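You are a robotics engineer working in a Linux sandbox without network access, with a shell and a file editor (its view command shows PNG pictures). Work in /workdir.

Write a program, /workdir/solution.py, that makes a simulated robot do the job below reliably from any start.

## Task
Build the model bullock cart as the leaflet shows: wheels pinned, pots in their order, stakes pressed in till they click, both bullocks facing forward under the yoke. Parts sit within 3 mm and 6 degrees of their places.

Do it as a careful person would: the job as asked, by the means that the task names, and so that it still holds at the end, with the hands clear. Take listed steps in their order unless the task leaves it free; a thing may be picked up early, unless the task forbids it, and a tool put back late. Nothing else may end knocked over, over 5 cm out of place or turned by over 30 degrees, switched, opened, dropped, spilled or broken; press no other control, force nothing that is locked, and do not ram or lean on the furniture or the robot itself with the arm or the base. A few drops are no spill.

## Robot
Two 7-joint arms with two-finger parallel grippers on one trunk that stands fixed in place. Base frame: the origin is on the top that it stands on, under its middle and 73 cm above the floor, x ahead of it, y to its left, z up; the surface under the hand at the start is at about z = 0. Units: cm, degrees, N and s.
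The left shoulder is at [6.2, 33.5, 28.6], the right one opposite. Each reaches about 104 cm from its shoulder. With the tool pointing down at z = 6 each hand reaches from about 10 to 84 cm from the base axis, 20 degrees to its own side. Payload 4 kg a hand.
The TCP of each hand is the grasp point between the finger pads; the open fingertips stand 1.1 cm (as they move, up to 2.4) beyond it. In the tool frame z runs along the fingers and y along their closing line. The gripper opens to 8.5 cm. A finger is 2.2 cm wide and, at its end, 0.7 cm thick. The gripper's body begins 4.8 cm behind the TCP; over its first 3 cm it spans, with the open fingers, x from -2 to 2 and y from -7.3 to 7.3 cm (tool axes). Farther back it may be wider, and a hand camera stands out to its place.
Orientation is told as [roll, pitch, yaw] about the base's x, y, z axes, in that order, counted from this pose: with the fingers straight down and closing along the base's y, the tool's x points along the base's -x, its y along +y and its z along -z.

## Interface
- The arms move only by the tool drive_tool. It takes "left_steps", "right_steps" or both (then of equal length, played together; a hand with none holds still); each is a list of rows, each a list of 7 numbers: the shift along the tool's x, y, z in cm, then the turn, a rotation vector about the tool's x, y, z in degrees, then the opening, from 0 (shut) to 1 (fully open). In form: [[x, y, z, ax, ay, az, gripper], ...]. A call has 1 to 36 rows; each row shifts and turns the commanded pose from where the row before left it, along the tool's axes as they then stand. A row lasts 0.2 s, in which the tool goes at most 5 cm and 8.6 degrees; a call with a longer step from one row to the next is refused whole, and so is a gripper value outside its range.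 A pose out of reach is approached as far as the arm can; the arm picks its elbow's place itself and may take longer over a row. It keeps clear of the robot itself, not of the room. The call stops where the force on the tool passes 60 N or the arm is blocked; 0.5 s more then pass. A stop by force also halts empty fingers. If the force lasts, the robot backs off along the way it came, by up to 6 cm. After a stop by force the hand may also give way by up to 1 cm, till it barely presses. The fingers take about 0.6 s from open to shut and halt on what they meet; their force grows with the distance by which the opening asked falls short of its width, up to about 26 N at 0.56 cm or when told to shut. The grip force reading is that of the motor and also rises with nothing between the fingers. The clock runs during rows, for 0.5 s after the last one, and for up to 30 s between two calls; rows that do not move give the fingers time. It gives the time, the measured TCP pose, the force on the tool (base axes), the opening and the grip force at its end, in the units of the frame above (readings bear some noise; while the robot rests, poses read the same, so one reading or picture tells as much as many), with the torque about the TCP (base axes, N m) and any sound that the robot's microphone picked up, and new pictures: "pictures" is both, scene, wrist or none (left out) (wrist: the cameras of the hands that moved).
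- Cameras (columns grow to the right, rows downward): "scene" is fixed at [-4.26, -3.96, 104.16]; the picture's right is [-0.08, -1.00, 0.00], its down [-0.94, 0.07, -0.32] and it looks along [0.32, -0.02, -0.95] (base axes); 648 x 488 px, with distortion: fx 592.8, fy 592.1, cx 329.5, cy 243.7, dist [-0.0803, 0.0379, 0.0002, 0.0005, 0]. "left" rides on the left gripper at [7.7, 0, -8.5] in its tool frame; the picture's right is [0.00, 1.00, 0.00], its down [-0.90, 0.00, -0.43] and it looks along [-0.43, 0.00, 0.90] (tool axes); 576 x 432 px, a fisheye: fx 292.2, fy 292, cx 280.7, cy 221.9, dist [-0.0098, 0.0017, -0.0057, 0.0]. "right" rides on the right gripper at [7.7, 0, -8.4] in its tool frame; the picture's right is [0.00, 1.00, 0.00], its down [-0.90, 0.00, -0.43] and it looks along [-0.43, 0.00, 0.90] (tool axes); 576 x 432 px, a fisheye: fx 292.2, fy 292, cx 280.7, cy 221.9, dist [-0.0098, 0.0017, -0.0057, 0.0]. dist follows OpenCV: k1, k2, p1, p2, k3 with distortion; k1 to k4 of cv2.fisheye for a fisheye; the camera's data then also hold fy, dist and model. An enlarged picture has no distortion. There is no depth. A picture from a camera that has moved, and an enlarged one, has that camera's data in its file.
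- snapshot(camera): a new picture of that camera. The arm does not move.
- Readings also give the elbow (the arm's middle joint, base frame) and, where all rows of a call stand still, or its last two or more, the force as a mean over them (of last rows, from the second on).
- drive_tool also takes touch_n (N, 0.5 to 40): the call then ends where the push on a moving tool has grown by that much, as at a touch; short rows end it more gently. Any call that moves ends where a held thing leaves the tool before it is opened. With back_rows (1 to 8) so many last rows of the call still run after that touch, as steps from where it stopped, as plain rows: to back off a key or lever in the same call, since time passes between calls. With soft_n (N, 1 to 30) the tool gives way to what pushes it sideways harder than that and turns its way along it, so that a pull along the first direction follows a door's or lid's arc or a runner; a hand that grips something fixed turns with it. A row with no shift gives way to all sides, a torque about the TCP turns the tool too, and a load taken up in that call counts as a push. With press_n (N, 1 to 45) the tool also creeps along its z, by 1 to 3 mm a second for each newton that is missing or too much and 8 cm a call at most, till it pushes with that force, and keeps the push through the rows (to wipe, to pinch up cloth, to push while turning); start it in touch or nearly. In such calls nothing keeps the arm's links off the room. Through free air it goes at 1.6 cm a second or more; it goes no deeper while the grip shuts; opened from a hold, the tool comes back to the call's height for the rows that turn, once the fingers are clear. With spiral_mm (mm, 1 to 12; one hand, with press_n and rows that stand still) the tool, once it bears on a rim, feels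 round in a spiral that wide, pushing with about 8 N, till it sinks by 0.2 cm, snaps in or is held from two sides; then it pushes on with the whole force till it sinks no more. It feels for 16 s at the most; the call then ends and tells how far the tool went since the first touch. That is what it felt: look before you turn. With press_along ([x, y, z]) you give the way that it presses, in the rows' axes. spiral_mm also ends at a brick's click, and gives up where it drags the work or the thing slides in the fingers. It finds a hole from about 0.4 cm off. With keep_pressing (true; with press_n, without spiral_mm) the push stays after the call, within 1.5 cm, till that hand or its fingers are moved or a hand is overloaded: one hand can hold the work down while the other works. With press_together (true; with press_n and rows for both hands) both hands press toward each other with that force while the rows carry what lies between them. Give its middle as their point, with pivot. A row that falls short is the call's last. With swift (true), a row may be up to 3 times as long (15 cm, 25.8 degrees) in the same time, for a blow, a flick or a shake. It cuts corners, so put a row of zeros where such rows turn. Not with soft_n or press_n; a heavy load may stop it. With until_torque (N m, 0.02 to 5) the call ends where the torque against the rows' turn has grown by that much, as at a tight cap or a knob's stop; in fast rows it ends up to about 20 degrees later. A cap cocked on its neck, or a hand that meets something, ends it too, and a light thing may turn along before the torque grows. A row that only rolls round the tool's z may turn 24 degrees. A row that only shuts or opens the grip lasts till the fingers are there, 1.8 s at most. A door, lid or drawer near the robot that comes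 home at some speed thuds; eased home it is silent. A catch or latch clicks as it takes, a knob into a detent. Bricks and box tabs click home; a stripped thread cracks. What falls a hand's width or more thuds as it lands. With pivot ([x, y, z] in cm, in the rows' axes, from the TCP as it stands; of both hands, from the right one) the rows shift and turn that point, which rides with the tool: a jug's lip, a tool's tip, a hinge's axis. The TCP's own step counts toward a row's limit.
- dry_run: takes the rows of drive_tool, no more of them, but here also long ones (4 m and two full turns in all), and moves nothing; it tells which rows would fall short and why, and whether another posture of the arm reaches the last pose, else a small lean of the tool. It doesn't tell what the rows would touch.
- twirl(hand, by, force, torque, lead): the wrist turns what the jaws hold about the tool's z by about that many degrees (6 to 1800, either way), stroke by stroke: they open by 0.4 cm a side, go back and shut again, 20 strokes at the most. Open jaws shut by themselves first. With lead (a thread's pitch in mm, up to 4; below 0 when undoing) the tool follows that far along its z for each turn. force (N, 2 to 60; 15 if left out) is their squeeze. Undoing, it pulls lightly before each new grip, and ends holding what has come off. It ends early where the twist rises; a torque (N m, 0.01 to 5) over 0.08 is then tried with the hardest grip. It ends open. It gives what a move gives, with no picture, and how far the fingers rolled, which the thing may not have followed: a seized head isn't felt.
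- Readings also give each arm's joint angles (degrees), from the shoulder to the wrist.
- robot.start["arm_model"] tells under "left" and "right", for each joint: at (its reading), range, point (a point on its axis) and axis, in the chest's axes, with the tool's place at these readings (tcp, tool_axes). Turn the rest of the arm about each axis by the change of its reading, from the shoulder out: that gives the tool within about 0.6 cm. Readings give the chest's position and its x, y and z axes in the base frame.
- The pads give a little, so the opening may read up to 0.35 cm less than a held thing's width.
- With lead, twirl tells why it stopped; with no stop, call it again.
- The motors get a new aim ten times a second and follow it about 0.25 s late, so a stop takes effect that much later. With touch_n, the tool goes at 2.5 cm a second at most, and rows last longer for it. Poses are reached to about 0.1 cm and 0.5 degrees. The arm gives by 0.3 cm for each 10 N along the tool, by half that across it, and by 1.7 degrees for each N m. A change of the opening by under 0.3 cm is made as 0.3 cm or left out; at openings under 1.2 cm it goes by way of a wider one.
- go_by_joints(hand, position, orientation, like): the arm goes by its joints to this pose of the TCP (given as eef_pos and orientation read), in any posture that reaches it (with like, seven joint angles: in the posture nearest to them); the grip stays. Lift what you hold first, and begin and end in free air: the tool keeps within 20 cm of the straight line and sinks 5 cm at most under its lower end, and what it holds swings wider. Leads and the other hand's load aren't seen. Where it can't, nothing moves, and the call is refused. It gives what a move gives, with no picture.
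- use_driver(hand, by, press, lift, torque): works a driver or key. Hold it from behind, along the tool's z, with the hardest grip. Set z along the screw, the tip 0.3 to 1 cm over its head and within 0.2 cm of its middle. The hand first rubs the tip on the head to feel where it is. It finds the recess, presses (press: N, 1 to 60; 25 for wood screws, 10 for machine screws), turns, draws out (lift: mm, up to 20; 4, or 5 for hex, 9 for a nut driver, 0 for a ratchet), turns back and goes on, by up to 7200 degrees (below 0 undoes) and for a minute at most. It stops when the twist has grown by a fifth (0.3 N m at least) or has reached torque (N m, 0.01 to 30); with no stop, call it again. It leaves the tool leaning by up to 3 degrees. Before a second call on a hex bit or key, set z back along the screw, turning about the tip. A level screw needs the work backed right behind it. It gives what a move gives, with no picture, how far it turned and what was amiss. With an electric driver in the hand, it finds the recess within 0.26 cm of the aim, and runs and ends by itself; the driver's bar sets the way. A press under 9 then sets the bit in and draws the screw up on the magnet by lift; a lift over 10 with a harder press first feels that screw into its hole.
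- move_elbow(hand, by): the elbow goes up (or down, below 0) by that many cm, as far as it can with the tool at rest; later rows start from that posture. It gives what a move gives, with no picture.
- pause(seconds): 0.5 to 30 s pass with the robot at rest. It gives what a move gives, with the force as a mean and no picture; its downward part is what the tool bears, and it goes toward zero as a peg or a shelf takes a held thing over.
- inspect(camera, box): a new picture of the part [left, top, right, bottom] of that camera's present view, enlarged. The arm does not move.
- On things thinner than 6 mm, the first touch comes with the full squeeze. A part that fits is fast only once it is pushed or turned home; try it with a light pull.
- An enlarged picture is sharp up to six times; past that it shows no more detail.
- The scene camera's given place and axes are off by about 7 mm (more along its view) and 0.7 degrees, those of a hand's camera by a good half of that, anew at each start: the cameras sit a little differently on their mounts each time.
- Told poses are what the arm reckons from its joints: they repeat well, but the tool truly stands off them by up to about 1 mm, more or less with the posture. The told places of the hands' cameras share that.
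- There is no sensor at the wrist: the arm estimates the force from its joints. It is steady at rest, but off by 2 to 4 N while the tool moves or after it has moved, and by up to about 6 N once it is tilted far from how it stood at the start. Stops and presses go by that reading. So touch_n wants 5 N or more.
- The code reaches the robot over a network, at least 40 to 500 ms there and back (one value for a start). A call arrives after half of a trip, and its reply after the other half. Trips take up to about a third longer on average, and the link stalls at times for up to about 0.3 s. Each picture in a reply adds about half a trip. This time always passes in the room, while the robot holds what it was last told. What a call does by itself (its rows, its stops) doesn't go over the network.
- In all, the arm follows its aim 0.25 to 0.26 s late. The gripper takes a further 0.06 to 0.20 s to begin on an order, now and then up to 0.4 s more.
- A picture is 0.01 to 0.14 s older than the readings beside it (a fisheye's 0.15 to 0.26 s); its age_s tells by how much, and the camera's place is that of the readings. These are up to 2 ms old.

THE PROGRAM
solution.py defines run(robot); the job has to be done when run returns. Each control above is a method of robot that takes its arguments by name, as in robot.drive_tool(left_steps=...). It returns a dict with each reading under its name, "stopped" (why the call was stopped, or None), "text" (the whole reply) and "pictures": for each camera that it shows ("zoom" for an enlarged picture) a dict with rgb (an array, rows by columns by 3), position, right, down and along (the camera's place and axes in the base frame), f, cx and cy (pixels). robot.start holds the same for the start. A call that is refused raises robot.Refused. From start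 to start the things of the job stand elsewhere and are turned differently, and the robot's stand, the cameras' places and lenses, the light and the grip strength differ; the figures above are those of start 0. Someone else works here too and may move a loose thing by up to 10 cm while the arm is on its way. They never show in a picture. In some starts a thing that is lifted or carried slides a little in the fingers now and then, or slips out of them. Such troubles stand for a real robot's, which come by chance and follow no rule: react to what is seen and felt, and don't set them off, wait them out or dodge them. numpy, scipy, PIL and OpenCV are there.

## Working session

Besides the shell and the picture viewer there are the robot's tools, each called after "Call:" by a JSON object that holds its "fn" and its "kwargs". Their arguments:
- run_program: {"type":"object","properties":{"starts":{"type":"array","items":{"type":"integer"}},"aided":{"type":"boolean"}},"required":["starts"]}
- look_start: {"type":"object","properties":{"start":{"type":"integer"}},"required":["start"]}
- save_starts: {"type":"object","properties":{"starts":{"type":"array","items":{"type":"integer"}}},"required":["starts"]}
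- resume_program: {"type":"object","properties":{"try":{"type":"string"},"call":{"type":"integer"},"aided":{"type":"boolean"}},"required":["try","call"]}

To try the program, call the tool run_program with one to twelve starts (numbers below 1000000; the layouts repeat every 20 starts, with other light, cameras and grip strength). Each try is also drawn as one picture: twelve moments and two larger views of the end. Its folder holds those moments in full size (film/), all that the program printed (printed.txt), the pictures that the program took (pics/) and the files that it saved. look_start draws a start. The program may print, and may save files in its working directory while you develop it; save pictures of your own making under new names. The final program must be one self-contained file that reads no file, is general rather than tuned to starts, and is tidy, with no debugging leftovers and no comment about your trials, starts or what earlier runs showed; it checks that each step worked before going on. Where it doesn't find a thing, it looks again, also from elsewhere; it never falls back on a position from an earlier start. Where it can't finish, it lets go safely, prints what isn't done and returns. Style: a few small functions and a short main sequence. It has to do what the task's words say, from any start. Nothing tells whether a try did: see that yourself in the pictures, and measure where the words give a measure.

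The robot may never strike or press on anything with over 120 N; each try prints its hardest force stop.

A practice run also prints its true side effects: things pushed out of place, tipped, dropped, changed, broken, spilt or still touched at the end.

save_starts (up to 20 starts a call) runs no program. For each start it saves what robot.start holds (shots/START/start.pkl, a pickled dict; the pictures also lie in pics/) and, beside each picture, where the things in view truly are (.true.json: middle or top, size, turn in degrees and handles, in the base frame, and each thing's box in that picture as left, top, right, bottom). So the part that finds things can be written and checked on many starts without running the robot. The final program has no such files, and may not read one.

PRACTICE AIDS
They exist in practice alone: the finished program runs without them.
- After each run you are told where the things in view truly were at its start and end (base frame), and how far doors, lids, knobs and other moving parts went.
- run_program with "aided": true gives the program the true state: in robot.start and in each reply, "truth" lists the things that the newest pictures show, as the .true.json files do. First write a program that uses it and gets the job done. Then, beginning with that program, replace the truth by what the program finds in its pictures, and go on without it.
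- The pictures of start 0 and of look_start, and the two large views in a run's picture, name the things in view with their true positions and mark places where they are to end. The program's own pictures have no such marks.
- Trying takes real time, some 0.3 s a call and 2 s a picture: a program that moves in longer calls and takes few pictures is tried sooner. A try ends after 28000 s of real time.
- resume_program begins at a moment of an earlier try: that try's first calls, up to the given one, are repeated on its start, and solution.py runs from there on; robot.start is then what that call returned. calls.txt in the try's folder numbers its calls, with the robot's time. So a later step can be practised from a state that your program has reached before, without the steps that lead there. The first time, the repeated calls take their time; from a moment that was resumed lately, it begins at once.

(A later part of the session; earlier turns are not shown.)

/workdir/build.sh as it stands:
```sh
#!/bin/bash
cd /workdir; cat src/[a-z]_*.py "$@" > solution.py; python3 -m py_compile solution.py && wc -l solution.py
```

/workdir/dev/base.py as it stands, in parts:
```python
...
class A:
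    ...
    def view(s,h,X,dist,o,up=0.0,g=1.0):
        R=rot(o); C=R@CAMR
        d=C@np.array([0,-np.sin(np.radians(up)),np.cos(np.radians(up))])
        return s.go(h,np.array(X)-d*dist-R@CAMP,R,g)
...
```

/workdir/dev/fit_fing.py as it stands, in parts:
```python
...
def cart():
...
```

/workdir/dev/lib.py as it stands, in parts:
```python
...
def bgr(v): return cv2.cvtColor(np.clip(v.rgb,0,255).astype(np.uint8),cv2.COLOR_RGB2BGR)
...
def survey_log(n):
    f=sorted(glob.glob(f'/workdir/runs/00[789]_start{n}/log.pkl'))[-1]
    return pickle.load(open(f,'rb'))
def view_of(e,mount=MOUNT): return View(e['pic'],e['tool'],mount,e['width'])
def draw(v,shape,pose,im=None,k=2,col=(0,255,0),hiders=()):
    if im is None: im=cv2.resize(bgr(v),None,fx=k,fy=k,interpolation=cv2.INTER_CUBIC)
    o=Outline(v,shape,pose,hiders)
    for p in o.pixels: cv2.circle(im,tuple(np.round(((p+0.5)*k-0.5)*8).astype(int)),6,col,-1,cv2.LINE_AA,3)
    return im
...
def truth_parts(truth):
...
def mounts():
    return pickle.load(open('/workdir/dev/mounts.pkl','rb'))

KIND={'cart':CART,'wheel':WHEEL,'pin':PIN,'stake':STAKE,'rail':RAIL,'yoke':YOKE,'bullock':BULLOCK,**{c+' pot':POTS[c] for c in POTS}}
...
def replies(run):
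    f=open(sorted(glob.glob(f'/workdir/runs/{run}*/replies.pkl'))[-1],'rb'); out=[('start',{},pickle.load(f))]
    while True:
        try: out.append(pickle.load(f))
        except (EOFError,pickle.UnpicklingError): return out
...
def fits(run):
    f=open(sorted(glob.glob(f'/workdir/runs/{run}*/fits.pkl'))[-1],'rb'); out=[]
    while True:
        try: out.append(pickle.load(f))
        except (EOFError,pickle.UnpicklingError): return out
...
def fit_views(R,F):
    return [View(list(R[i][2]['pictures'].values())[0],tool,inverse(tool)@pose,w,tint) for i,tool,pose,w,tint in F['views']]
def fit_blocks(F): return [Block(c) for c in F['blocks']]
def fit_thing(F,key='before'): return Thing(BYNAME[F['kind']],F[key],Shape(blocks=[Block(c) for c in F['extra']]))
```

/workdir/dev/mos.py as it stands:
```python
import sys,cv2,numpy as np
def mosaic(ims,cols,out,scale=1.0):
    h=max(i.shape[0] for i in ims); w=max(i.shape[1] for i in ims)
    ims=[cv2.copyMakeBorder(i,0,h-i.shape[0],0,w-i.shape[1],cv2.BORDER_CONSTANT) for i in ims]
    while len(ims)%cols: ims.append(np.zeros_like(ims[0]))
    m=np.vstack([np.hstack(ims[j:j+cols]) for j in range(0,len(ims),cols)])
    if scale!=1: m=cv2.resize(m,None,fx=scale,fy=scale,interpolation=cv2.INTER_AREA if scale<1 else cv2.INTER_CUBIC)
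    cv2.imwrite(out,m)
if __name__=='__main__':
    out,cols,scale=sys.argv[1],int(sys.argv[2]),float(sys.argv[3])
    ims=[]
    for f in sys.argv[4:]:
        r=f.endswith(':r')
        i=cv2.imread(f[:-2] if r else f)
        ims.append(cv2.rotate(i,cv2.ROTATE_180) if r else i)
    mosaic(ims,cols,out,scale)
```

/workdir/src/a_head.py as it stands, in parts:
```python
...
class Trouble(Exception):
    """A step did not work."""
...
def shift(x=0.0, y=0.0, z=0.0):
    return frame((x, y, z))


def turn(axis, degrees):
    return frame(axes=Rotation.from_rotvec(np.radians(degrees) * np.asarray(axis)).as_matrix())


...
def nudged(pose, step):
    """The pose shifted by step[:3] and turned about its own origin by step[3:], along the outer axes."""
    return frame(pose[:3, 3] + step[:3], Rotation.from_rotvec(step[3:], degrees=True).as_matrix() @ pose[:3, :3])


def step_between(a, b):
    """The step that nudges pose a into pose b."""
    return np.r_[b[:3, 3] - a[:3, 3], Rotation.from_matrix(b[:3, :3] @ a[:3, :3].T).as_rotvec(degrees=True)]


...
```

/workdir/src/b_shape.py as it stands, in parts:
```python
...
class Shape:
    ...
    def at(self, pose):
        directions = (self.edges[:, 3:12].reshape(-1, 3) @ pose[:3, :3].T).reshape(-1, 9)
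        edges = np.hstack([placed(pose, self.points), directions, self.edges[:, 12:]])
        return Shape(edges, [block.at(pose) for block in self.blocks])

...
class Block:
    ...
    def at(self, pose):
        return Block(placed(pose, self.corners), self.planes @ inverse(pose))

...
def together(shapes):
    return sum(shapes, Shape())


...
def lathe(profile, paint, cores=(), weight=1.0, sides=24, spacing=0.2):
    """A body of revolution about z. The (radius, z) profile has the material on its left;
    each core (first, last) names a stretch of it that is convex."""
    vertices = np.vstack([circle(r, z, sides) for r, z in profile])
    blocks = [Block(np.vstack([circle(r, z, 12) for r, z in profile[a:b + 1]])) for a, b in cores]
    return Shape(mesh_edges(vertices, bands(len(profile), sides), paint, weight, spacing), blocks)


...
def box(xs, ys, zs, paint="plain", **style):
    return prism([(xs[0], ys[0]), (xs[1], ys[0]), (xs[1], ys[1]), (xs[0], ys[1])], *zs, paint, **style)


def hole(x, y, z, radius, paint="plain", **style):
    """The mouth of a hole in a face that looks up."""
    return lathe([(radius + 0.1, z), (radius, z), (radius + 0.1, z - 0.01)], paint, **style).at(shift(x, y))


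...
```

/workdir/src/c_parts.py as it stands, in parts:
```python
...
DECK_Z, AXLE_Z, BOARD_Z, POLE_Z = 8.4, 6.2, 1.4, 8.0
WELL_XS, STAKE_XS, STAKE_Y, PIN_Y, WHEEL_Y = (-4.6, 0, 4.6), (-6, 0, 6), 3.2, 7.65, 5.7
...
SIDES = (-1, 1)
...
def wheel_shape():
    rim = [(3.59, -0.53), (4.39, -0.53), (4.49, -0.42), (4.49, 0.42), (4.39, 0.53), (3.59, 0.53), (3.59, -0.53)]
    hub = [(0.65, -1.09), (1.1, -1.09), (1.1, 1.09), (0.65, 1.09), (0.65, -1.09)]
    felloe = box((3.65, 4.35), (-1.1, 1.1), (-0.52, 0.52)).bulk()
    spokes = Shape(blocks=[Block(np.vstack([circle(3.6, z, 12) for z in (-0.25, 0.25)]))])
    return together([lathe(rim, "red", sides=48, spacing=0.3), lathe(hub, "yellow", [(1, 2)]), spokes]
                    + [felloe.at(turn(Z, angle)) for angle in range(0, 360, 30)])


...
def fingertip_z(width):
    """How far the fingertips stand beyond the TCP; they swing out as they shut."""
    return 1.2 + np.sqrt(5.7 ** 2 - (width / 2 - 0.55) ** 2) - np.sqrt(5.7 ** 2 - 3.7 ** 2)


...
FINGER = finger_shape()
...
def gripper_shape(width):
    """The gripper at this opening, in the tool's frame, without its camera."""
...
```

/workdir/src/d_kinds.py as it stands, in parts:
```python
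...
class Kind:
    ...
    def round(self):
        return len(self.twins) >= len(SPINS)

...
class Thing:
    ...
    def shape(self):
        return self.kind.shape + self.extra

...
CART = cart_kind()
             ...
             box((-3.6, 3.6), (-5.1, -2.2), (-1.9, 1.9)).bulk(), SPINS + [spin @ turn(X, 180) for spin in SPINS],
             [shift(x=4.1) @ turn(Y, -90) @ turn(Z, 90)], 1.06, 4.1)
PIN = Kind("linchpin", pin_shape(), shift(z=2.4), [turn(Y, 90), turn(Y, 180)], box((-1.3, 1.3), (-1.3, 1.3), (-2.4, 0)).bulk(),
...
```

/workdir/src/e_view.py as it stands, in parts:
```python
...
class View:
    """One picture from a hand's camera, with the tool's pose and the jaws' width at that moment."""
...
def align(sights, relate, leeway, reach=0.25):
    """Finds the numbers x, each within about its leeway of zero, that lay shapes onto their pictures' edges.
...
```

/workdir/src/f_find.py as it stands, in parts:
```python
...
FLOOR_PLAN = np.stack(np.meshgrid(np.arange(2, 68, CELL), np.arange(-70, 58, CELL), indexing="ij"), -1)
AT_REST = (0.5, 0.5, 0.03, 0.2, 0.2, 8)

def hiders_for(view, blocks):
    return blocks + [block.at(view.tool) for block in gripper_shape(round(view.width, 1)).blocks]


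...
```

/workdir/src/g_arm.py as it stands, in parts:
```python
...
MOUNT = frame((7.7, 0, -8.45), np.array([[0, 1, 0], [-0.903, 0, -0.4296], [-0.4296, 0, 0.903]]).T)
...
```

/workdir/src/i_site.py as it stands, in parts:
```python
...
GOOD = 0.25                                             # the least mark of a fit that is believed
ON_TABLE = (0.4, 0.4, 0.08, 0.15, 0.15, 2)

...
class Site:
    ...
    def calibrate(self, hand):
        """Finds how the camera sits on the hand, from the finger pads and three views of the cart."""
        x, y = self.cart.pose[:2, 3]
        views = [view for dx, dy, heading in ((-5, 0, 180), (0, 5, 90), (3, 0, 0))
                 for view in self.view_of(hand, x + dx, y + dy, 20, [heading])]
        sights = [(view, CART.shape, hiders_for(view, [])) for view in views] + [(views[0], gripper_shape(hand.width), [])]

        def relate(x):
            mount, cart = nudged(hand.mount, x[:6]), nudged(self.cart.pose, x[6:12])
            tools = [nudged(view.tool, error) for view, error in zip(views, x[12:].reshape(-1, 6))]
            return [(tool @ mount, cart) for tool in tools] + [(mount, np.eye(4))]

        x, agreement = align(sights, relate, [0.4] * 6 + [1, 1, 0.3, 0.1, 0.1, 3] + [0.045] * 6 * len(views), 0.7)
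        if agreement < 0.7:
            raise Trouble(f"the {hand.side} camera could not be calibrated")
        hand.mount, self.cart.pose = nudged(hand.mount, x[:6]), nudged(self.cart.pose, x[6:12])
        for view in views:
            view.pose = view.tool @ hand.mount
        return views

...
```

View /workdir/v/a.png

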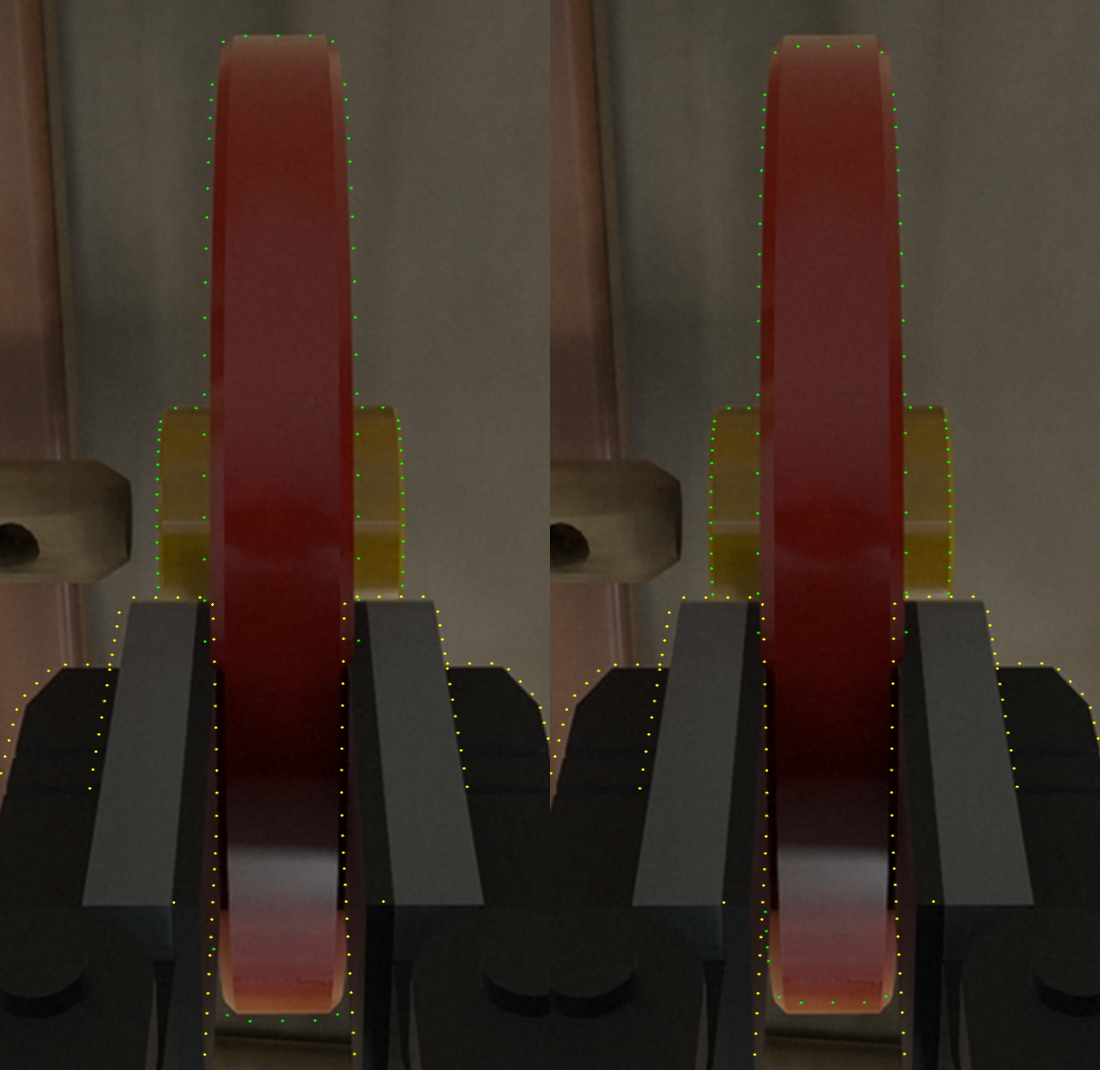

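```bash
cd /workdir && sed -i 's/rim = \[(3.59, -0.53), (4.39, -0.53), (4.49, -0.42), (4.49, 0.42), (4.39, 0.53), (3.59, 0.53), (3.59, -0.53)\]/rim = [(3.6, -0.5), (4.4, -0.5), (4.5, -0.4), (4.5, 0.4), (4.4, 0.5), (3.6, 0.5), (3.6, -0.5)]/; s/hub = \[(0.65, -1.09), (1.1, -1.09), (1.1, 1.09), (0.65, 1.09), (0.65, -1.09)\]/hub = [(0.65, -1.1), (1.1, -1.1), (1.1, 1.1), (0.65, 1.1), (0.65, -1.1)]/' src/c_parts.py && cat > dev/zb.py <<'EOF'
exec(open('/workdir/dev/lib.py').read())
def calibrate(views,cart,mount):
    sights=[(v,CART.shape,hiders_for(v,[])) for v in views]+[(views[0],gripper_shape(views[0].width),[])]
    def relate(x):
        m=nudged(mount,x[:6]); c=nudged(cart,x[6:12])
        return [(nudged(v.tool,x[12+6*k:18+6*k])@m,c) for k,v in enumerate(views)]+[(m,np.eye(4))]
    x,a=align(sights,relate,[.4]*6+[1,1,.3,.1,.1,3]+[.045]*6*len(views),0.7)
    return nudged(mount,x[:6]),nudged(cart,x[6:12])
print(list(survey_log(1).keys()))
res={}; M={}
comp={'deck':box((-7.5,7.5),(-4,4),(7.0,DECK_Z)),'wells':together(hole(x,0,DECK_Z,1.33) for x in WELL_XS),'holes':together(hole(x,s*STAKE_Y,DECK_Z,.32) for x in STAKE_XS for s in SIDES),
 'pinholes':together(hole(0,s*PIN_Y,AXLE_Z+.575,.24) for s in SIDES),'board':box((-7.95, 24.95), (-7.45, 7.45), (0, BOARD_Z - 0.05)),'pole':box((7.5, 17.5), (-0.48, 0.48), (7.1, POLE_Z - 0.02))+box((17.5, 19.08), (-0.98, 0.98), (7.1, POLE_Z - 0.02)),
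 'axle':lathe([(0, -8.7), (0.4, -8.7), (0.6, -8.4), (0.6, 8.4), (0.4, 8.7), (0, 8.7)], "plain", [(0, 5)]).at(shift(z=AXLE_Z) @ turn(X, 90))}
for n in range(11):
    L=survey_log(n); T=truth_parts(L['truth']); C=[p for k,p in T if k=='cart'][0]
    for s,side in zip('LR',('left','right')):
        views=[view_of(L[f'cal{s}{k}']) for k in range(3)]
        m,c=calibrate(views,C,MOUNT); M[n,side]=m
        res.setdefault('mount',[]).append(step_between(MOUNT,m)[:3]); res.setdefault('cart',[]).append(step_between(C,c)[:3])
        views=[view_of(L[f'cal{s}{k}'],m) for k in range(3)]
        for name,sh in comp.items():
            x,a=align([(v,sh,hiders_for(v,[b.at(c) for b in CART.shape.blocks])) for v in views],lambda x:[(v.pose,c@shift(*x)) for v in views],[.1,.1,.3],0.2)
            res.setdefault(name,[]).append(x+[0,0,c[2,3]])
        tags=[t for t in L if t!='truth' and isinstance(L[t],dict) and L[t].get('side')==side and t.startswith('tray')]
        views=[view_of(L[t],m) for t in tags]
        allb=[b for k,p in T for b in Thing(KIND[k],p).blocks]
        for k,p in T:
            if k=='cart' or (p[1,3]>C[1,3]-5)!=(s=='L'): continue
            x,a=align([(v,KIND[k].shape,hiders_for(v,allb+KIND[k].rack.at(p).blocks)) for v in views],lambda x:[(v.pose,nudged(p,x)) for v in views],[.3,.3,.3,.1,.1,2],0.2)
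            if a>0.5: res.setdefault(k,[]).append(x[:3])
pickle.dump(M,open('/workdir/dev/mounts.pkl','wb'))
for k,v in res.items(): print(k,len(v),np.mean(v,0).round(3),np.std(v,0).round(3))
EOF
python3 dev/zb.py
```

```text
['overL', 'overR', 'truth', 'calL0', 'padL', 'calL1', 'calL2', 'calR0', 'padR', 'calR1', 'calR2', 'leaf']
mount 22 [-0.06 -0.03  0.06] [0.3  0.27 0.48]
cart 22 [0.   0.03 0.08] [0.06 0.05 0.32]
deck 22 [0.   0.   0.16] [0.   0.   0.32]
wells 22 [ 0.   -0.    0.11] [0.   0.   0.32]
holes 22 [-0.   0.   0.1] [0.   0.   0.31]
pinholes 22 [-0.01 -0.01  0.06] [0.01 0.01 0.32]
board 22 [-0.03  0.    0.14] [0.04 0.01 0.32]
pole 22 [-0.1  -0.01  0.22] [0.06 0.01 0.33]
axle 22 [ 0.01 -0.01  0.08] [0.01 0.02 0.34]
```

```bash
cd /workdir && cat dev/survey.py; python3 - <<'EOF'
s=open('/workdir/dev/zb.py').read().split("print(list")[0]
exec(s)
for n in range(11):
    L=survey_log(n); T=truth_parts(L['truth']); C=[p for k,p in T if k=='cart'][0]
    ct=[t for t in L['truth'] if t['name']=='cart body'][0]
    out=[]
    for s,side in zip('LR',('left','right')):
        views=[view_of(L[f'cal{s}{k}']) for k in range(3)]
        m,c=calibrate(views,C,MOUNT)
        out+= [step_between(MOUNT,m),step_between(C,c)[:3]]
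    print(n,ct['foot_top_z'],*out)
EOF
```

```text
import pickle
def down(x,y,z,yaw=0,pitch=0): return shift(x,y,z)@turn(Z,yaw)@turn(Y,pitch)@FINGERS_DOWN
def run(robot):
    readings=dict(robot.start); H={s:Hand(robot,s,readings) for s in('left','right')}; log={}
    def keep(tag,h,v): log[tag]=dict(side=h.side,pic=v.picture,tool=v.tool,width=v.width)
    L,R=H['left'],H['right']
    cart=[t for t in robot.start['truth'] if t['name']=='cart body'][0]
    C=shift(*cart['centre'][:2],0)@turn(Z,cart['yaw'])@shift(-8.5)
    L.fly(down(38,18,35,0,14)); keep('overL',L,L.look())
    R.fly(down(38,-34,35,0,14)); keep('overR',R,R.look())
    log['truth']=robot.snapshot(camera='scene')['truth']+robot.start['truth']
    d=C[:3,3]; m=placed(C,[8.5,0,0])
    L.fly(down(d[0]+5,d[1],20,0)); keep('calL0',L,L.look())
    keep('padL',L,L.look(placed(L.pose,[[0,-5,-1],[0,5,1]])))
    L.fly(down(d[0],d[1]+5,20,90)); keep('calL1',L,L.look())
    L.fly(down(d[0]-5,d[1],20,180)); keep('calL2',L,L.look())
    L.fly(down(35,30,30,0))
    R.fly(down(d[0]+5,d[1],20,0)); keep('calR0',R,R.look())
    keep('padR',R,R.look(placed(R.pose,[[0,-5,-1],[0,5,1]])))
    R.fly(down(d[0],d[1]+5,20,90)); keep('calR1',R,R.look())
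    R.fly(down(d[0]-5,d[1],20,180)); keep('calR2',R,R.look())
    R.fly(down(m[0]+8,m[1]-8,28,0,-15)); keep('leaf',R,R.look())
    pickle.dump(log,open('log.pkl','wb'))
0 [0.0, 9.7] [-0.35  0.02 -0.11 -0.27 -0.24  0.02] [-0.07  0.06 -0.05] [-0.5  -0.1   0.32  0.29 -0.19 -0.08] [-0.07  0.04  0.  ]
1 [0.0, 9.7] [-0.32 -0.18  0.73  0.07 -0.33 -0.16] [0.09 0.02 0.02] [-0.24 -0.35 -1.05  0.02 -0.22  0.02] [0.08 0.01 1.52]
2 [0.0, 9.7] [ 0.48 -0.29  0.63  0.19 -0.43  0.05] [-0.09  0.03 -0.01] [ 0.15  0.23  0.37 -0.14 -0.4  -0.34] [-0.04  0.02  0.02]
3 [0.0, 9.7] [-0.52 -0.41  0.55  0.09 -0.3  -0.02] [-0.    0.06  0.01] [ 0.14 -0.54 -0.3  -0.25 -0.42 -0.12] [-0.02  0.04 -0.01]
4 [0.0, 9.7] [-0.12 -0.22 -0.24 -0.81 -0.32  0.23] [0.06 0.07 0.04] [ 0.1   0.32 -0.01  0.03 -0.29  0.16] [0.06 0.12 0.02]
5 [0.0, 9.7] [ 0.01  0.18  0.12 -0.12  0.16 -0.16] [-0.07 -0.01  0.03] [ 0.01 -0.28  0.08  0.22 -0.55  0.25] [ 0.   -0.13  0.  ]
6 [0.0, 9.7] [ 0.26  0.34 -0.58 -0.28 -0.27  0.01] [ 0.   -0.   -0.03] [-0.04  0.08 -0.21 -0.36  0.16  0.11] [ 0.05 -0.05 -0.03]
7 [0.0, 9.7] [ 0.29  0.21 -0.36  0.26 -0.21 -0.26] [-0.02  0.07  0.  ] [-0.28  0.12 -0.15 -0.3   0.24  0.43] [ 0.04  0.03 -0.  ]
8 [0.0, 9.7] [-0.5  -0.14  0.41 -0.08 -0.46 -0.06] [-0.06 -0.02  0.04] [-0.09  0.43 -0.25  0.15 -0.1  -0.23] [-0.07  0.05  0.02]
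9 [0.0, 9.7] [-0.15 -0.08  1.14  0.13 -0.39 -0.18] [0.03 0.03 0.03] [ 0.64 -0.08 -0.42  0.07 -0.15 -0.13] [0.08 0.06 0.05]
10 [0.0, 9.7] [-0.19  0.37  0.22 -0.14 -0.06  0.45] [0.04 0.03 0.  ] [-0.08 -0.21  0.36 -0.13 -0.44  0.14] [0.04 0.06 0.03]
```

```bash
cd /workdir && cat > dev/zb2.py <<'EOF'
exec(open('/workdir/dev/lib.py').read())
def calibrate(views,cart,mount,pads,reach):
    sights=[(v,CART.shape,hiders_for(v,[])) for v in views]+[(views[0],gripper_shape(views[0].width),[])]*pads
    def relate(x):
        m=nudged(mount,x[:6]); c=nudged(cart,x[6:12])
        return [(nudged(v.tool,x[12+6*k:18+6*k])@m,c) for k,v in enumerate(views)]+[(m,np.eye(4))]*pads
    x,a=align(sights,relate,[.4]*6+[1,1,.01,.1,.1,3]+[.045]*6*len(views),reach)
    return nudged(mount,x[:6]),nudged(cart,x[6:12]),a
res={}
for n in range(11):
    L=survey_log(n); T=truth_parts(L['truth']); C=shift(z=0.04)@[p for k,p in T if k=='cart'][0]
    for s,side in zip('LR',('left','right')):
        views=[view_of(L[f'cal{s}{k}']) for k in range(3)]
        m,c,a=calibrate(views,C,MOUNT,0,0.7)
        m2,c2,a2=calibrate(views,c,m,1,0.25)
        res.setdefault('d',[]).append(step_between(m,m2))
        for name,v in (('fish',views[0]),('zoom',view_of(L['pad'+s]))):
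            v=View(v.picture,np.eye(4),m,v.width)
            F=FINGER.at(shift(0,v.width/2,fingertip_z(v.width)))
            x,a3=align([(v,F,[])]*2,lambda x:[(m,shift(*x[:3])@shift(y=x[3])),(m,shift(*x[:3])@turn(Z,180)@shift(y=x[3]))],[.2,.2,.2,.001],0.25)
            res.setdefault(name,[]).append(x)
        print(n,s,step_between(m,m2),'%.2f %.2f %.2f'%(a,a2,a3),x[:3])
for k,v in res.items(): print(k,len(v),np.mean(v,0).round(3),np.std(v,0).round(3))
EOF
python3 dev/zb2.py
```

```text
0 L [-0.02 -0.    0.05 -0.01  0.03  0.  ] 0.95 0.94 0.80 [ 0.01  0.02 -0.08]
0 R [-0.03 -0.    0.02  0.01  0.03 -0.09] 0.96 0.95 0.84 [ 0.01  0.01 -0.03]
1 L [-0.04 -0.01  0.02  0.    0.04 -0.16] 0.95 0.94 0.82 [ 0.04  0.   -0.01]
1 R [-0.04 -0.02  0.01 -0.01  0.03 -0.08] 0.94 0.93 0.83 [ 0.02  0.03 -0.  ]
2 L [-0.01 -0.    0.04 -0.    0.01  0.04] 0.95 0.94 0.87 [-0.    0.03 -0.04]
2 R [ 0.   -0.01  0.02  0.01  0.   -0.32] 0.96 0.95 0.81 [-0.01 -0.03 -0.01]
3 L [-0.02  0.    0.02  0.    0.02 -0.05] 0.95 0.94 0.74 [ 0.01  0.01 -0.02]
3 R [-0.   -0.02  0.02 -0.01 -0.   -0.15] 0.94 0.93 0.74 [-0.01  0.01 -0.02]
4 L [-0.04 -0.01 -0.   -0.04  0.03  0.18] 0.94 0.93 0.77 [0.02 0.06 0.02]
4 R [-0.02 -0.02  0.01 -0.02  0.01  0.17] 0.93 0.92 0.88 [ 0.    0.07 -0.01]
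5 L [-0.03 -0.03  0.01 -0.01  0.04 -0.15] 0.94 0.93 0.87 [ 0.01  0.02 -0.  ]
5 R [-0.01 -0.    0.02 -0.01  0.01  0.24] 0.95 0.94 0.77 [-0.    0.06 -0.05]
6 L [-0.03 -0.    0.03 -0.01  0.03  0.04] 0.95 0.94 0.78 [ 0.01  0.03 -0.05]
6 R [-0.01 -0.02  0.03 -0.04  0.03  0.1 ] 0.89 0.87 0.76 [-0.01  0.05 -0.05]
7 L [-0.01 -0.02  0.02  0.01  0.01 -0.25] 0.95 0.94 0.74 [-0.   -0.01 -0.04]
7 R [-0.01 -0.02  0.02 -0.03  0.02  0.42] 0.95 0.94 0.78 [-0.01  0.1  -0.04]
8 L [-0.07 -0.02  0.   -0.01  0.05 -0.07] 0.96 0.95 0.85 [ 0.05  0.03 -0.01]
8 R [-0.02 -0.01  0.01  0.01  0.02 -0.19] 0.95 0.94 0.90 [ 0.   -0.01 -0.02]
9 L [-0.02 -0.02  0.02 -0.    0.01 -0.17] 0.94 0.93 0.81 [ 0.02  0.01 -0.  ]
9 R [-0.01  0.02 -0.01  0.01 -0.   -0.12] 0.95 0.94 0.82 [-0.01 -0.02  0.01]
10 L [-0.03 -0.    0.02 -0.02  0.03  0.45] 0.96 0.95 0.81 [ 0.01  0.09 -0.  ]
10 R [-0.   -0.01  0.01 -0.02 -0.01  0.12] 0.94 0.94 0.86 [-0.01  0.05 -0.01]
d 22 [-0.02 -0.01  0.02 -0.01  0.02 -0.  ] [0.01 0.01 0.01 0.01 0.01 0.2 ]
fish 22 [ 0.02  0.01 -0.02  0.  ] [0.01 0.03 0.02 0.  ]
zoom 22 [ 0.01  0.03 -0.02  0.  ] [0.02 0.03 0.02 0.  ]
```

```bash
cd /workdir && cat > dev/ed.py <<'EOF'
def sub(f,a,b):
    f='/workdir/'+f; s=open(f).read(); assert s.count(a)==1,(f,a,s.count(a)); open(f,'w').write(s.replace(a,b))
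def between(f,a,b,new):
    f='/workdir/'+f; s=open(f).read(); i=s.index(a); j=s.index(b,i+1) if b else len(s); open(f,'w').write(s[:i]+new+s[j:])
EOF
python3 - <<'EOF'
exec(open('/workdir/dev/ed.py').read())
sub('src/d_kinds.py','shift(z=0.04)','shift(z=0.08)')
sub('src/d_kinds.py',', 1.06, 4.1)',', 1.0, 4.1)')
sub('src/f_find.py','AT_REST = (0.5, 0.5, 0.03,','AT_REST = (0.5, 0.5, 0.003,')
sub('src/i_site.py','ON_TABLE = (0.4, 0.4, 0.08,','ON_TABLE = (0.4, 0.4, 0.03,')
between('src/i_site.py','        x, agreement = align(sights, relate','        for view in views:\n            view.pose','''        for count, reach in ((len(views), 0.8), (len(sights), 0.25)):
            leeway = [0.4] * 6 + [1, 1, 0.01, 0.1, 0.1, 3] + [0.045] * 6 * len(views)
            x, agreement = align(sights[:count], relate, leeway, reach)
            hand.mount, self.cart.pose = nudged(hand.mount, x[:6]), nudged(self.cart.pose, x[6:12])
        if agreement < 0.7:
            raise Trouble(f"the {hand.side} camera could not be calibrated")
''')
EOF
./build.sh dev/wrap.py
```

```text
1241 solution.py
```

Call:
{"fn": "run_program", "kwargs": {"starts": [0,1], "aided": true}}

```text
start 0: the program ran to its end; ended at 660 s after 405 calls; force stops 0; side effects: cart rail1 is still touched; picture: runs/012_start0/film.png
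truly, at the start (base frame, cm): cart body middle [30.3, -5.1, 4.8], turned -90.0 degrees; cart wheel middle [21.7, 20.5, 5.1], turned -5.0 degrees; brass linchpin middle [27.0, 25.5, 2.2], turned -5.0 degrees; side rail middle [26.8, -42.2, 1.1], turned 0.0 degrees; toy bullock middle [25.4, -33.4, 5.1], turned 0.0 degrees; cart wheel middle [35.7, 19.2, 5.1], turned -5.0 degrees; brass linchpin middle [31.4, 25.1, 2.2], turned -5.0 degrees; side rail middle [26.8, -38.0, 1.1], turned 0.0 degrees; toy bullock middle [25.4, -28.2, 5.1], turned 0.0 degrees; orange pot middle [42.3, -29.0, 3.1], turned 0.0 degrees; purple pot middle [42.3, -41.4, 3.1], turned 0.0 degrees; teal pot middle [42.3, -35.2, 3.1], turned 0.0 degrees; red yoke middle [37.4, -32.7, 1.1], turned 0.0 degrees; yellow stake middle [18.9, 33.0, 3.5], turned -5.0 degrees; yellow stake middle [23.3, 32.6, 3.5], turned -5.0 degrees; yellow stake middle [27.6, 32.2, 3.5], turned -5.0 degrees
truly, at the end (base frame, cm): cart body middle [30.3, -5.1, 4.8], turned -90.0 degrees; cart wheel middle [35.9, 3.5, 6.3], turned -90.0 degrees; brass linchpin middle [37.9, 3.5, 6.7], turned -5.0 degrees; side rail middle [27.0, 3.4, 12.3], turned 91.0 degrees; toy bullock middle [25.4, -33.4, 5.1], turned 0.0 degrees; cart wheel middle [24.5, 3.4, 6.3], turned -90.0 degrees; brass linchpin middle [22.6, 3.3, 6.7], turned 174.0 degrees; side rail middle [33.1, 3.3, 15.3], turned 91.0 degrees; toy bullock middle [25.4, -28.2, 5.1], turned 0.0 degrees; orange pot middle [30.1, 8.0, 10.2], turned 60.0 degrees; purple pot middle [30.3, 3.5, 10.2], turned 76.0 degrees; teal pot middle [30.3, -1.2, 10.2], turned 60.0 degrees; red yoke middle [37.4, -32.7, 1.1], turned 0.0 degrees; yellow stake middle [33.5, -2.6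, 10.4], turned -19.0 degrees; yellow stake middle [33.4, 3.4, 10.4], turned -5.0 degrees; yellow stake middle [33.4, 9.4, 10.4], turned -38.0 degrees
e, seat.pose[:3, 3], 'call', _SPY[0].n); return _fill0(site, seat)
                                                                                 ~~~~~~^^^^^^^^^^^^
  File "solution.py", line 1169, in fill
    insert(site, hand, seat)
    ~~~~~~^^^^^^^^^^^^^^^^^^
  File "solution.py", line 1105, in insert
    look()
    ~~~~^^
  File "solution.py", line 1102, in look
    site.check_cart(hand, [hand.look()])
    ~~~~~~~~~~~~~~~^^^^^^^^^^^^^^^^^^^^^
  File "solution.py", line 1029, in check_cart
    raise Trouble("the cart is not where it was")
<run_path>.Trouble: the cart is not where it was

start 1: the program ran to its end; ended at 588 s after 379 calls; force stops 0; side effects: cart rail0 is still touched; picture: runs/012_start1/film.png
truly, at the start (base frame, cm): cart body middle [35.4, -4.0, 4.8], turned -83.0 degrees; cart wheel middle [23.8, 20.3, 5.1], turned 2.0 degrees; brass linchpin middle [28.4, 25.9, 2.2], turned 2.0 degrees; side rail middle [26.5, -42.3, 1.1], turned 3.0 degrees; toy bullock middle [24.6, -33.6, 5.1], turned 3.0 degrees; cart wheel middle [37.8, 20.7, 5.1], turned 2.0 degrees; brass linchpin middle [32.8, 26.0, 2.2], turned 2.0 degrees; side rail middle [26.2, -38.2, 1.1], turned 3.0 degrees; toy bullock middle [24.3, -28.4, 5.1], turned 3.0 degrees; orange pot middle [41.3, -28.4, 3.1], turned 3.0 degrees; purple pot middle [41.9, -40.7, 3.1], turned 3.0 degrees; teal pot middle [41.6, -34.5, 3.1], turned 3.0 degrees; red yoke middle [36.6, -32.3, 1.1], turned 3.0 degrees; yellow stake middle [19.5, 32.3, 3.5], turned 2.0 degrees; yellow stake middle [23.8, 32.5, 3.5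], turned 2.0 degrees; yellow stake middle [28.2, 32.6, 3.5], turned 2.0 degrees
truly, at the end (base frame, cm): cart body middle [35.5, -4.0, 4.8], turned -83.0 degrees; cart wheel middle [40.2, 5.1, 6.3], turned -84.0 degrees; brass linchpin middle [42.1, 5.2, 6.7], turned 9.0 degrees; side rail middle [31.2, 4.0, 15.1], turned 96.0 degrees; toy bullock middle [24.6, -33.6, 5.1], turned 3.0 degrees; cart wheel middle [28.9, 3.8, 6.3], turned -83.0 degrees; brass linchpin middle [27.0, 3.6, 6.8], turned -172.0 degrees; side rail middle [26.2, -38.2, 1.1], turned 3.0 degrees; toy bullock middle [24.3, -28.4, 5.1], turned 3.0 degrees; orange pot middle [34.0, 8.9, 10.2], turned 39.0 degrees; purple pot middle [34.5, 4.4, 10.2], turned 69.0 degrees; teal pot middle [35.0, -0.2, 10.2], turned 55.0 degrees; red yoke middle [36.6, -32.3, 1.1], turned 3.0 degrees; yellow stake middle [38.4, -1.2, 10.4], turned 36.0 degrees; yellow stake middle [37.7, 4.8, 10.4], turned 8.0 degrees; yellow stake middle [37.0, 10.7, 10.4], turned -20.0 degrees
e, seat.pose[:3, 3], 'call', _SPY[0].n); return _fill0(site, seat)
                                                                                 ~~~~~~^^^^^^^^^^^^
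  File "solution.py", line 1169, in fill
    insert(site, hand, seat)
    ~~~~~~^^^^^^^^^^^^^^^^^^
  File "solution.py", line 1105, in insert
    look()
    ~~~~^^
  File "solution.py", line 1102, in look
    site.check_cart(hand, [hand.look()])
    ~~~~~~~~~~~~~~~^^^^^^^^^^^^^^^^^^^^^
  File "solution.py", line 1029, in check_cart
    raise Trouble("the cart is not where it was")
<run_path>.Trouble: the cart is not where it was
```

```bash
cd /workdir && cat > dev/brief.py <<'EOF'
import sys,re,glob
f=sorted(glob.glob(f'/workdir/runs/{sys.argv[1]}*/log.txt'))[-1]
a=int(sys.argv[2]) if len(sys.argv)>2 else 0; b=int(sys.argv[3]) if len(sys.argv)>3 else 10**6
n=0
for l in open(f):
    m=re.match(r'\s+#(\d+)',l)
    if m: n=int(m[1])
    if not a<=n<=b: continue
    if m and not re.search('stop|heard|press_n|touch_n|spiral',l): continue
    print(re.sub(r'\s+',' ',l.replace('np.float64',''))[:150])
EOF
python3 dev/brief.py 012_start0 195 260; echo ......; python3 dev/brief.py 012_start0 372 420 | head -40
```

```text
 fit cart mark 0.85 at [30.23 3.43 0.07] step [ 0. -0.01 -0.01 0.08 0.05 0.02] 
 fit purple pot mark 0.67 at [30.25 3.41 7.57] step [ 0.01 -0.02 -0.1 -0.57 0.72 0. ] 
== fill teal pot [4.6 0. 7.6] call 197 
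 fit teal pot mark 0.80 at [ 42.33 -35.2 0.6 ] step [ 0.03 -0.01 -0. 0.01 0.01 -0. ] 
 #203 r 4r {'touch_n': 9} [ 42.27 -35.18 6.85] [ -0.3 0. -179.8] F [-1. -0.2 1.6] w 3.83 
 fit teal pot mark 0.54 at [-0.03 0.02 6.27] step [-0.03 0.02 -0. 0.1 0.08 -0. ] 
 fit teal pot mark 0.54 at [-0.04 0.01 6.29] step [-0.04 0.01 0.02 0.19 0.05 -0. ] 
 fit teal pot mark 0.53 at [-0.05 0.01 6.3 ] step [-0.05 0.01 -0.27 0.17 0.11 -0. ] 
 fit teal pot mark 0.52 at [-0.05 0.01 6.31] step [-0.05 0.01 -0.56 0.17 0.14 -0. ] 
 fit cart mark 0.96 at [30.14 3.44 0.06] step [-0.09 0. -0.02 0.06 0.1 0.05] 
 fit teal pot mark 0.54 at [-0.03 0.03 6.27] step [-0. 0.01 0. -0.04 -0.01 0. ] 
 fit teal pot mark 0.55 at [-0.04 0.03 6.27] step [-0.01 0.01 0. -0.08 -0.12 -0. ] 
 fit teal pot mark 0.55 at [-0.05 0.03 6.28] step [-0.02 0.01 -0.28 -0.08 -0.08 -0. ] 
 fit teal pot mark 0.33 at [0.38 0.02 6.13] step [ 0.41 -0. -0.74 -0.16 3.52 0.01] 
 fit cart mark 0.93 at [30.24 3.39 0.07] step [ 0.1 -0.05 -0.01 0.07 0.1 -0.13] 
 #214 r 5r {'touch_n': 8} [30.26 -1.16 13.92] [ 0. -0.1 -119.7] F [-0.8 -0.4 4.3] w 2.48 
 fit cart mark 0.87 at [30.2 3.43 0.08] step [-0.04 0.04 0. 0.09 0.05 0. ] 
 fit teal pot mark 0.70 at [30.33 -1.16 7.68] step [ 0.1 0.03 0.01 0.37 -0.49 -0. ] 
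== fill stake [-6. -3.2 8.4] call 217 
 fit stake mark 0.61 at [40.86 30.99 1.5 ] step [ 0.05 0.11 -0. 0.03 0.02 0. ] 
 #225 l 5r {'touch_n': 9} [40.89 31.04 5.34] [ -0.1 0.1 179.8] F [ 1.1 0.2 -0.2] w 2.52 
 fit stake mark 0.38 at [-0.06 0.01 3.85] step [-0.06 0.01 -0.01 0.03 0.12 -0. ] 
 fit stake mark 0.42 at [-0.18 0.02 3.89] step [-0.18 0.02 0.03 -0.01 -1.15 0. ] 
 fit stake mark 0.39 at [-0.21 0.02 3.95] step [-0.21 0.02 -0.21 -0.01 -0.88 0. ] 
 fit stake mark 0.28 at [-0.41 0.02 4.26] step [-0.41 0.02 -0.2 0.03 -6.03 -0. ] 
 fit cart mark 0.96 at [30.21 3.43 0.11] step [ 0.01 -0. 0.03 -0.01 -0.09 0.09] 
 fit stake mark 0.26 at [-0.07 0.01 3.85] step [-0.01 -0. -0. 0.02 -0.06 -0. ] 
 fit stake mark 0.25 at [-0.17 0.02 3.87] step [-0.11 0.01 0.02 -0.09 -1.35 -0. ] 
 fit stake mark 0.15 at [0.13 0.02 4.13] step [ 0.19 0. -0.03 -0.03 6.27 0. ] 
 fit stake mark 0.13 at [-0.1 0.03 4.61] step [-0.04 0.01 0.16 0. 2.29 0. ] 
 fit cart mark 0.96 at [30.18 3.45 0.04] step [-0.03 0.02 -0.04 0.1 -0.01 -0.04] 
 #236 l 4r {'touch_n': 8} [27.06 9.36 12.43] [ -0.2 -0.1 135.4] F [ 1. -0.4 1.6] w 1.21 stopped in row 4 (left hand): the force on the tool changed 
 fit cart mark 0.90 at [30.24 3.5 0.05] step [ 0.06 0.04 -0.03 0.09 -0.04 0.08] 
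 fit stake mark 0.60 at [27.01 9.47 8.46] step [ 0.01 0. 0. -0.35 -0.32 -0. ] 
 #243 l 4r {'press_n': 20} [26.93 9.17 15.4 ] [ -0.2 0.1 135.2] F [ 0.1 1.1 16.7] w 0.0 heard: snap 
== fill stake [ 0. -3.2 8.4] call 244 
 fit stake mark 0.61 at [36.45 31.4 1.5 ] step [ 0.02 0.14 -0. 0.02 0. 0. ] 
 #250 l 4r {'touch_n': 9} [36.47 31.42 5.32] [ -0.3 0. -179.9] F [ 1.8 -0.4 1.1] w 2.48 
 fit stake mark 0.48 at [-0.03 0.01 3.86] step [-0.03 0.01 -0. 0.02 -0. -0. ] 
 fit stake mark 0.48 at [-0.12 0.02 3.88] step [-0.12 0.02 0.02 -0.1 -1.08 0. ] 
 fit stake mark 0.26 at [0.13 0.01 4.2 ] step [ 0.13 0.01 0.04 0.08 6.63 -0. ] 
 fit stake mark 0.25 at [-0.01 0.01 4.45] step [-0.01 0.01 -0.02 0.09 1.21 -0. ] 
 fit cart mark 0.90 at [30.15 3.5 0.05] step [-0.09 0. -0.03 0.14 0.02 -0.03] 
 fit stake mark 0.29 at [-0.04 0.01 3.86] step [-0. 0. -0. 0.04 -0.03 -0. ] 
 fit stake mark 0.30 at [-0.11 0.02 3.84] step [-0.08 0.01 -0.02 -0.06 -1.44 -0. ] 
 fit stake mark 0.28 at [-0.15 0.02 3.9 ] step [-0.11 0.01 -0.26 -0.1 -1.1 -0. ] 
 fit stake mark 0.18 at [0.16 0.01 4.39] step [ 0.19 -0. -0.07 0.1 3.22 0. ] 
 fit cart mark 0.92 at [30.17 3.46 -0. ] step [ 0.02 -0.04 -0.08 0.19 0.11 -0. ] 
......
 fit rail mark 0.92 at [ 26.84 -42.19 0.6 ] step [ 0.01 -0.06 -0. 0. -0.23 -0.04] 
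 #379 r 5r {'touch_n': 9} [ 29.62 -42.18 3.57] [ -0.4 -14.7 -179.7] F [-1.4 -0.5 3.1] w 2.72 
 fit rail mark 0.77 at [-1.96 0.02 3.59] step [ 0.03 0.02 0.02 0.04 -0.1 -0.03] 
 fit rail mark 0.80 at [-2.06 0.01 3.72] step [-0.07 0.01 0.14 0.21 -0.48 -0.08] 
 fit rail mark 0.80 at [-2.07 0.01 3.73] step [-0.16 0.01 -0.14 0.21 -0.5 -0.08] 
 fit rail mark 0.80 at [-2.07 0.01 3.73] step [-0.24 0.01 -0.42 0.2 -0.51 -0.08] 
 fit cart mark 0.62 at [30.22 3.3 0.09] step [ 0.06 -0.16 0.01 0.1 0.02 0.03] 
 fit rail mark 0.79 at [-1.96 0.02 3.6 ] step [-0.01 0. 0.01 -0. -0.04 -0. ] 
 fit rail mark 0.81 at [-2.06 0.02 3.71] step [-0.1 0. 0.12 -0.03 -0.38 0.01] 
 fit rail mark 0.81 at [-2.06 0.02 3.72] step [-0.18 0. -0.16 -0.04 -0.4 0.01] 
 fit rail mark 0.45 at [-1.63 0.02 3.65] step [ 0.18 0. -0.52 0.06 -2.71 0.07] 
 fit cart mark 0.68 at [30.22 3.29 0.05] step [ 0. -0.01 -0.03 -0.11 0.03 0.17] 
 #390 r 7r {'touch_n': 8} [26.97 6.18 14.71] [ 0. -14.8 -89.7] F [-2.2 0.2 5.4] w 1.4 
 fit cart mark 0.70 at [30.17 3.35 0.1 ] step [-0.05 0.06 0.02 0.03 -0.09 0.15] 
 fit rail mark 0.97 at [27.01 3.31 11.71] step [ 0.06 0.01 -0.09 0.02 0.43 0.09] 
== fill rail [ 0. 3.2 11.7] call 393 
 fit rail mark 0.89 at [ 26.85 -38. 0.6 ] step [ 0.02 -0.04 -0. -0. -0.33 -0.23] 
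 #399 r 4r {'touch_n': 9} [ 33.24 -38.06 3.13] [ 0.2 0. 179.9] F [-0.2 -1. 2.1] w 2.68 
 fit rail mark 0.43 at [-6.38 0.03 2.47] step [ 0.02 0.03 0.01 0.13 -0.04 0.01] 
 fit rail mark 0.68 at [-6.56 0.05 2.66] step [-0.16 0.05 0.2 1.01 -0.22 -0.33] 
 fit rail mark 0.68 at [-6.57 0.05 2.67] step [-0.17 0.05 -0.09 1.01 -0.31 -0.33] 
 fit rail mark 0.30 at [-6.25 0.03 2.4 ] step [ 0.15 0.03 -0.66 0.64 -7.6 -0.06] 
 fit cart mark 0.56 at [30.2 3.32 0.08] step [ 0.03 -0.03 0. 0.05 -0.02 -0.77] 
Traceback (most recent call last): 
 File "solution.py", line 1239, in run 
 try: _run0(_SPY[0]) 
 ~~~~~^^^^^^^^^ 
 File "solution.py", line 1185, in run 
 fill(site, seat) 
 ~~~~^^^^^^^^^^^^ 
 File "solution.py", line 1235, in fill 
 _log('== fill', seat.kind.name, seat.pose[:3, 3], 'call', _SPY[0].n); return _fill0(site, seat) 
 ~~~~~~^^^^^^^^^^^^ 
 File "solution.py", line 1169, in fill 
 insert(site, hand, seat) 
 ~~~~~~^^^^^^^^^^^^^^^^^^ 
 File "solution.py", line 1105, in insert 
 look() 
 ~~~~^^ 
 File "solution.py", line 1102, in look 
```

```bash
cd /workdir && cat > dev/sf.py <<'EOF'
# usage: sf.py run call:kind[:index[:key]] ...  -> v/a.png
exec(open('/workdir/dev/lib.py').read())
run=sys.argv[1]; R=replies(run); FF=fits(run); ims=[]
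for spec in sys.argv[2:]:
    p=spec.split(':'); F=[f for f in FF if f['call']==int(p[0]) and p[1] in f['kind']][int(p[2]) if len(p)>2 else 0]
    v=fit_views(R,F)[0]; t=fit_thing(F,p[3] if len(p)>3 else 'after'); k=750/v.size[0]
    im=cv2.resize(np.clip(bgr(v)*1.0/max(np.percentile(v.rgb,97),1)*230,0,255).astype(np.uint8),None,fx=k,fy=k,interpolation=cv2.INTER_CUBIC)
    ims.append(draw(v,t.shape,t.pose,im,k=k,hiders=hiders_for(v,fit_blocks(F))))
mosaic(ims,2,'/workdir/v/a.png',1)
EOF
grep -n "snapshot\|inspect" runs/012_start0/log.txt | tail -8; python3 dev/sf.py 012_start0 405:cart 404:rail:0 387:rail:0 233:stake:0
```

```text
587:   #384 inspect right 
592:   #385 snapshot right 
595:   #387 inspect right 
600:   #388 snapshot right 
606:   #393 snapshot right 
613:   #397 snapshot right 
621:   #404 inspect right 
626:   #405 snapshot right 
```

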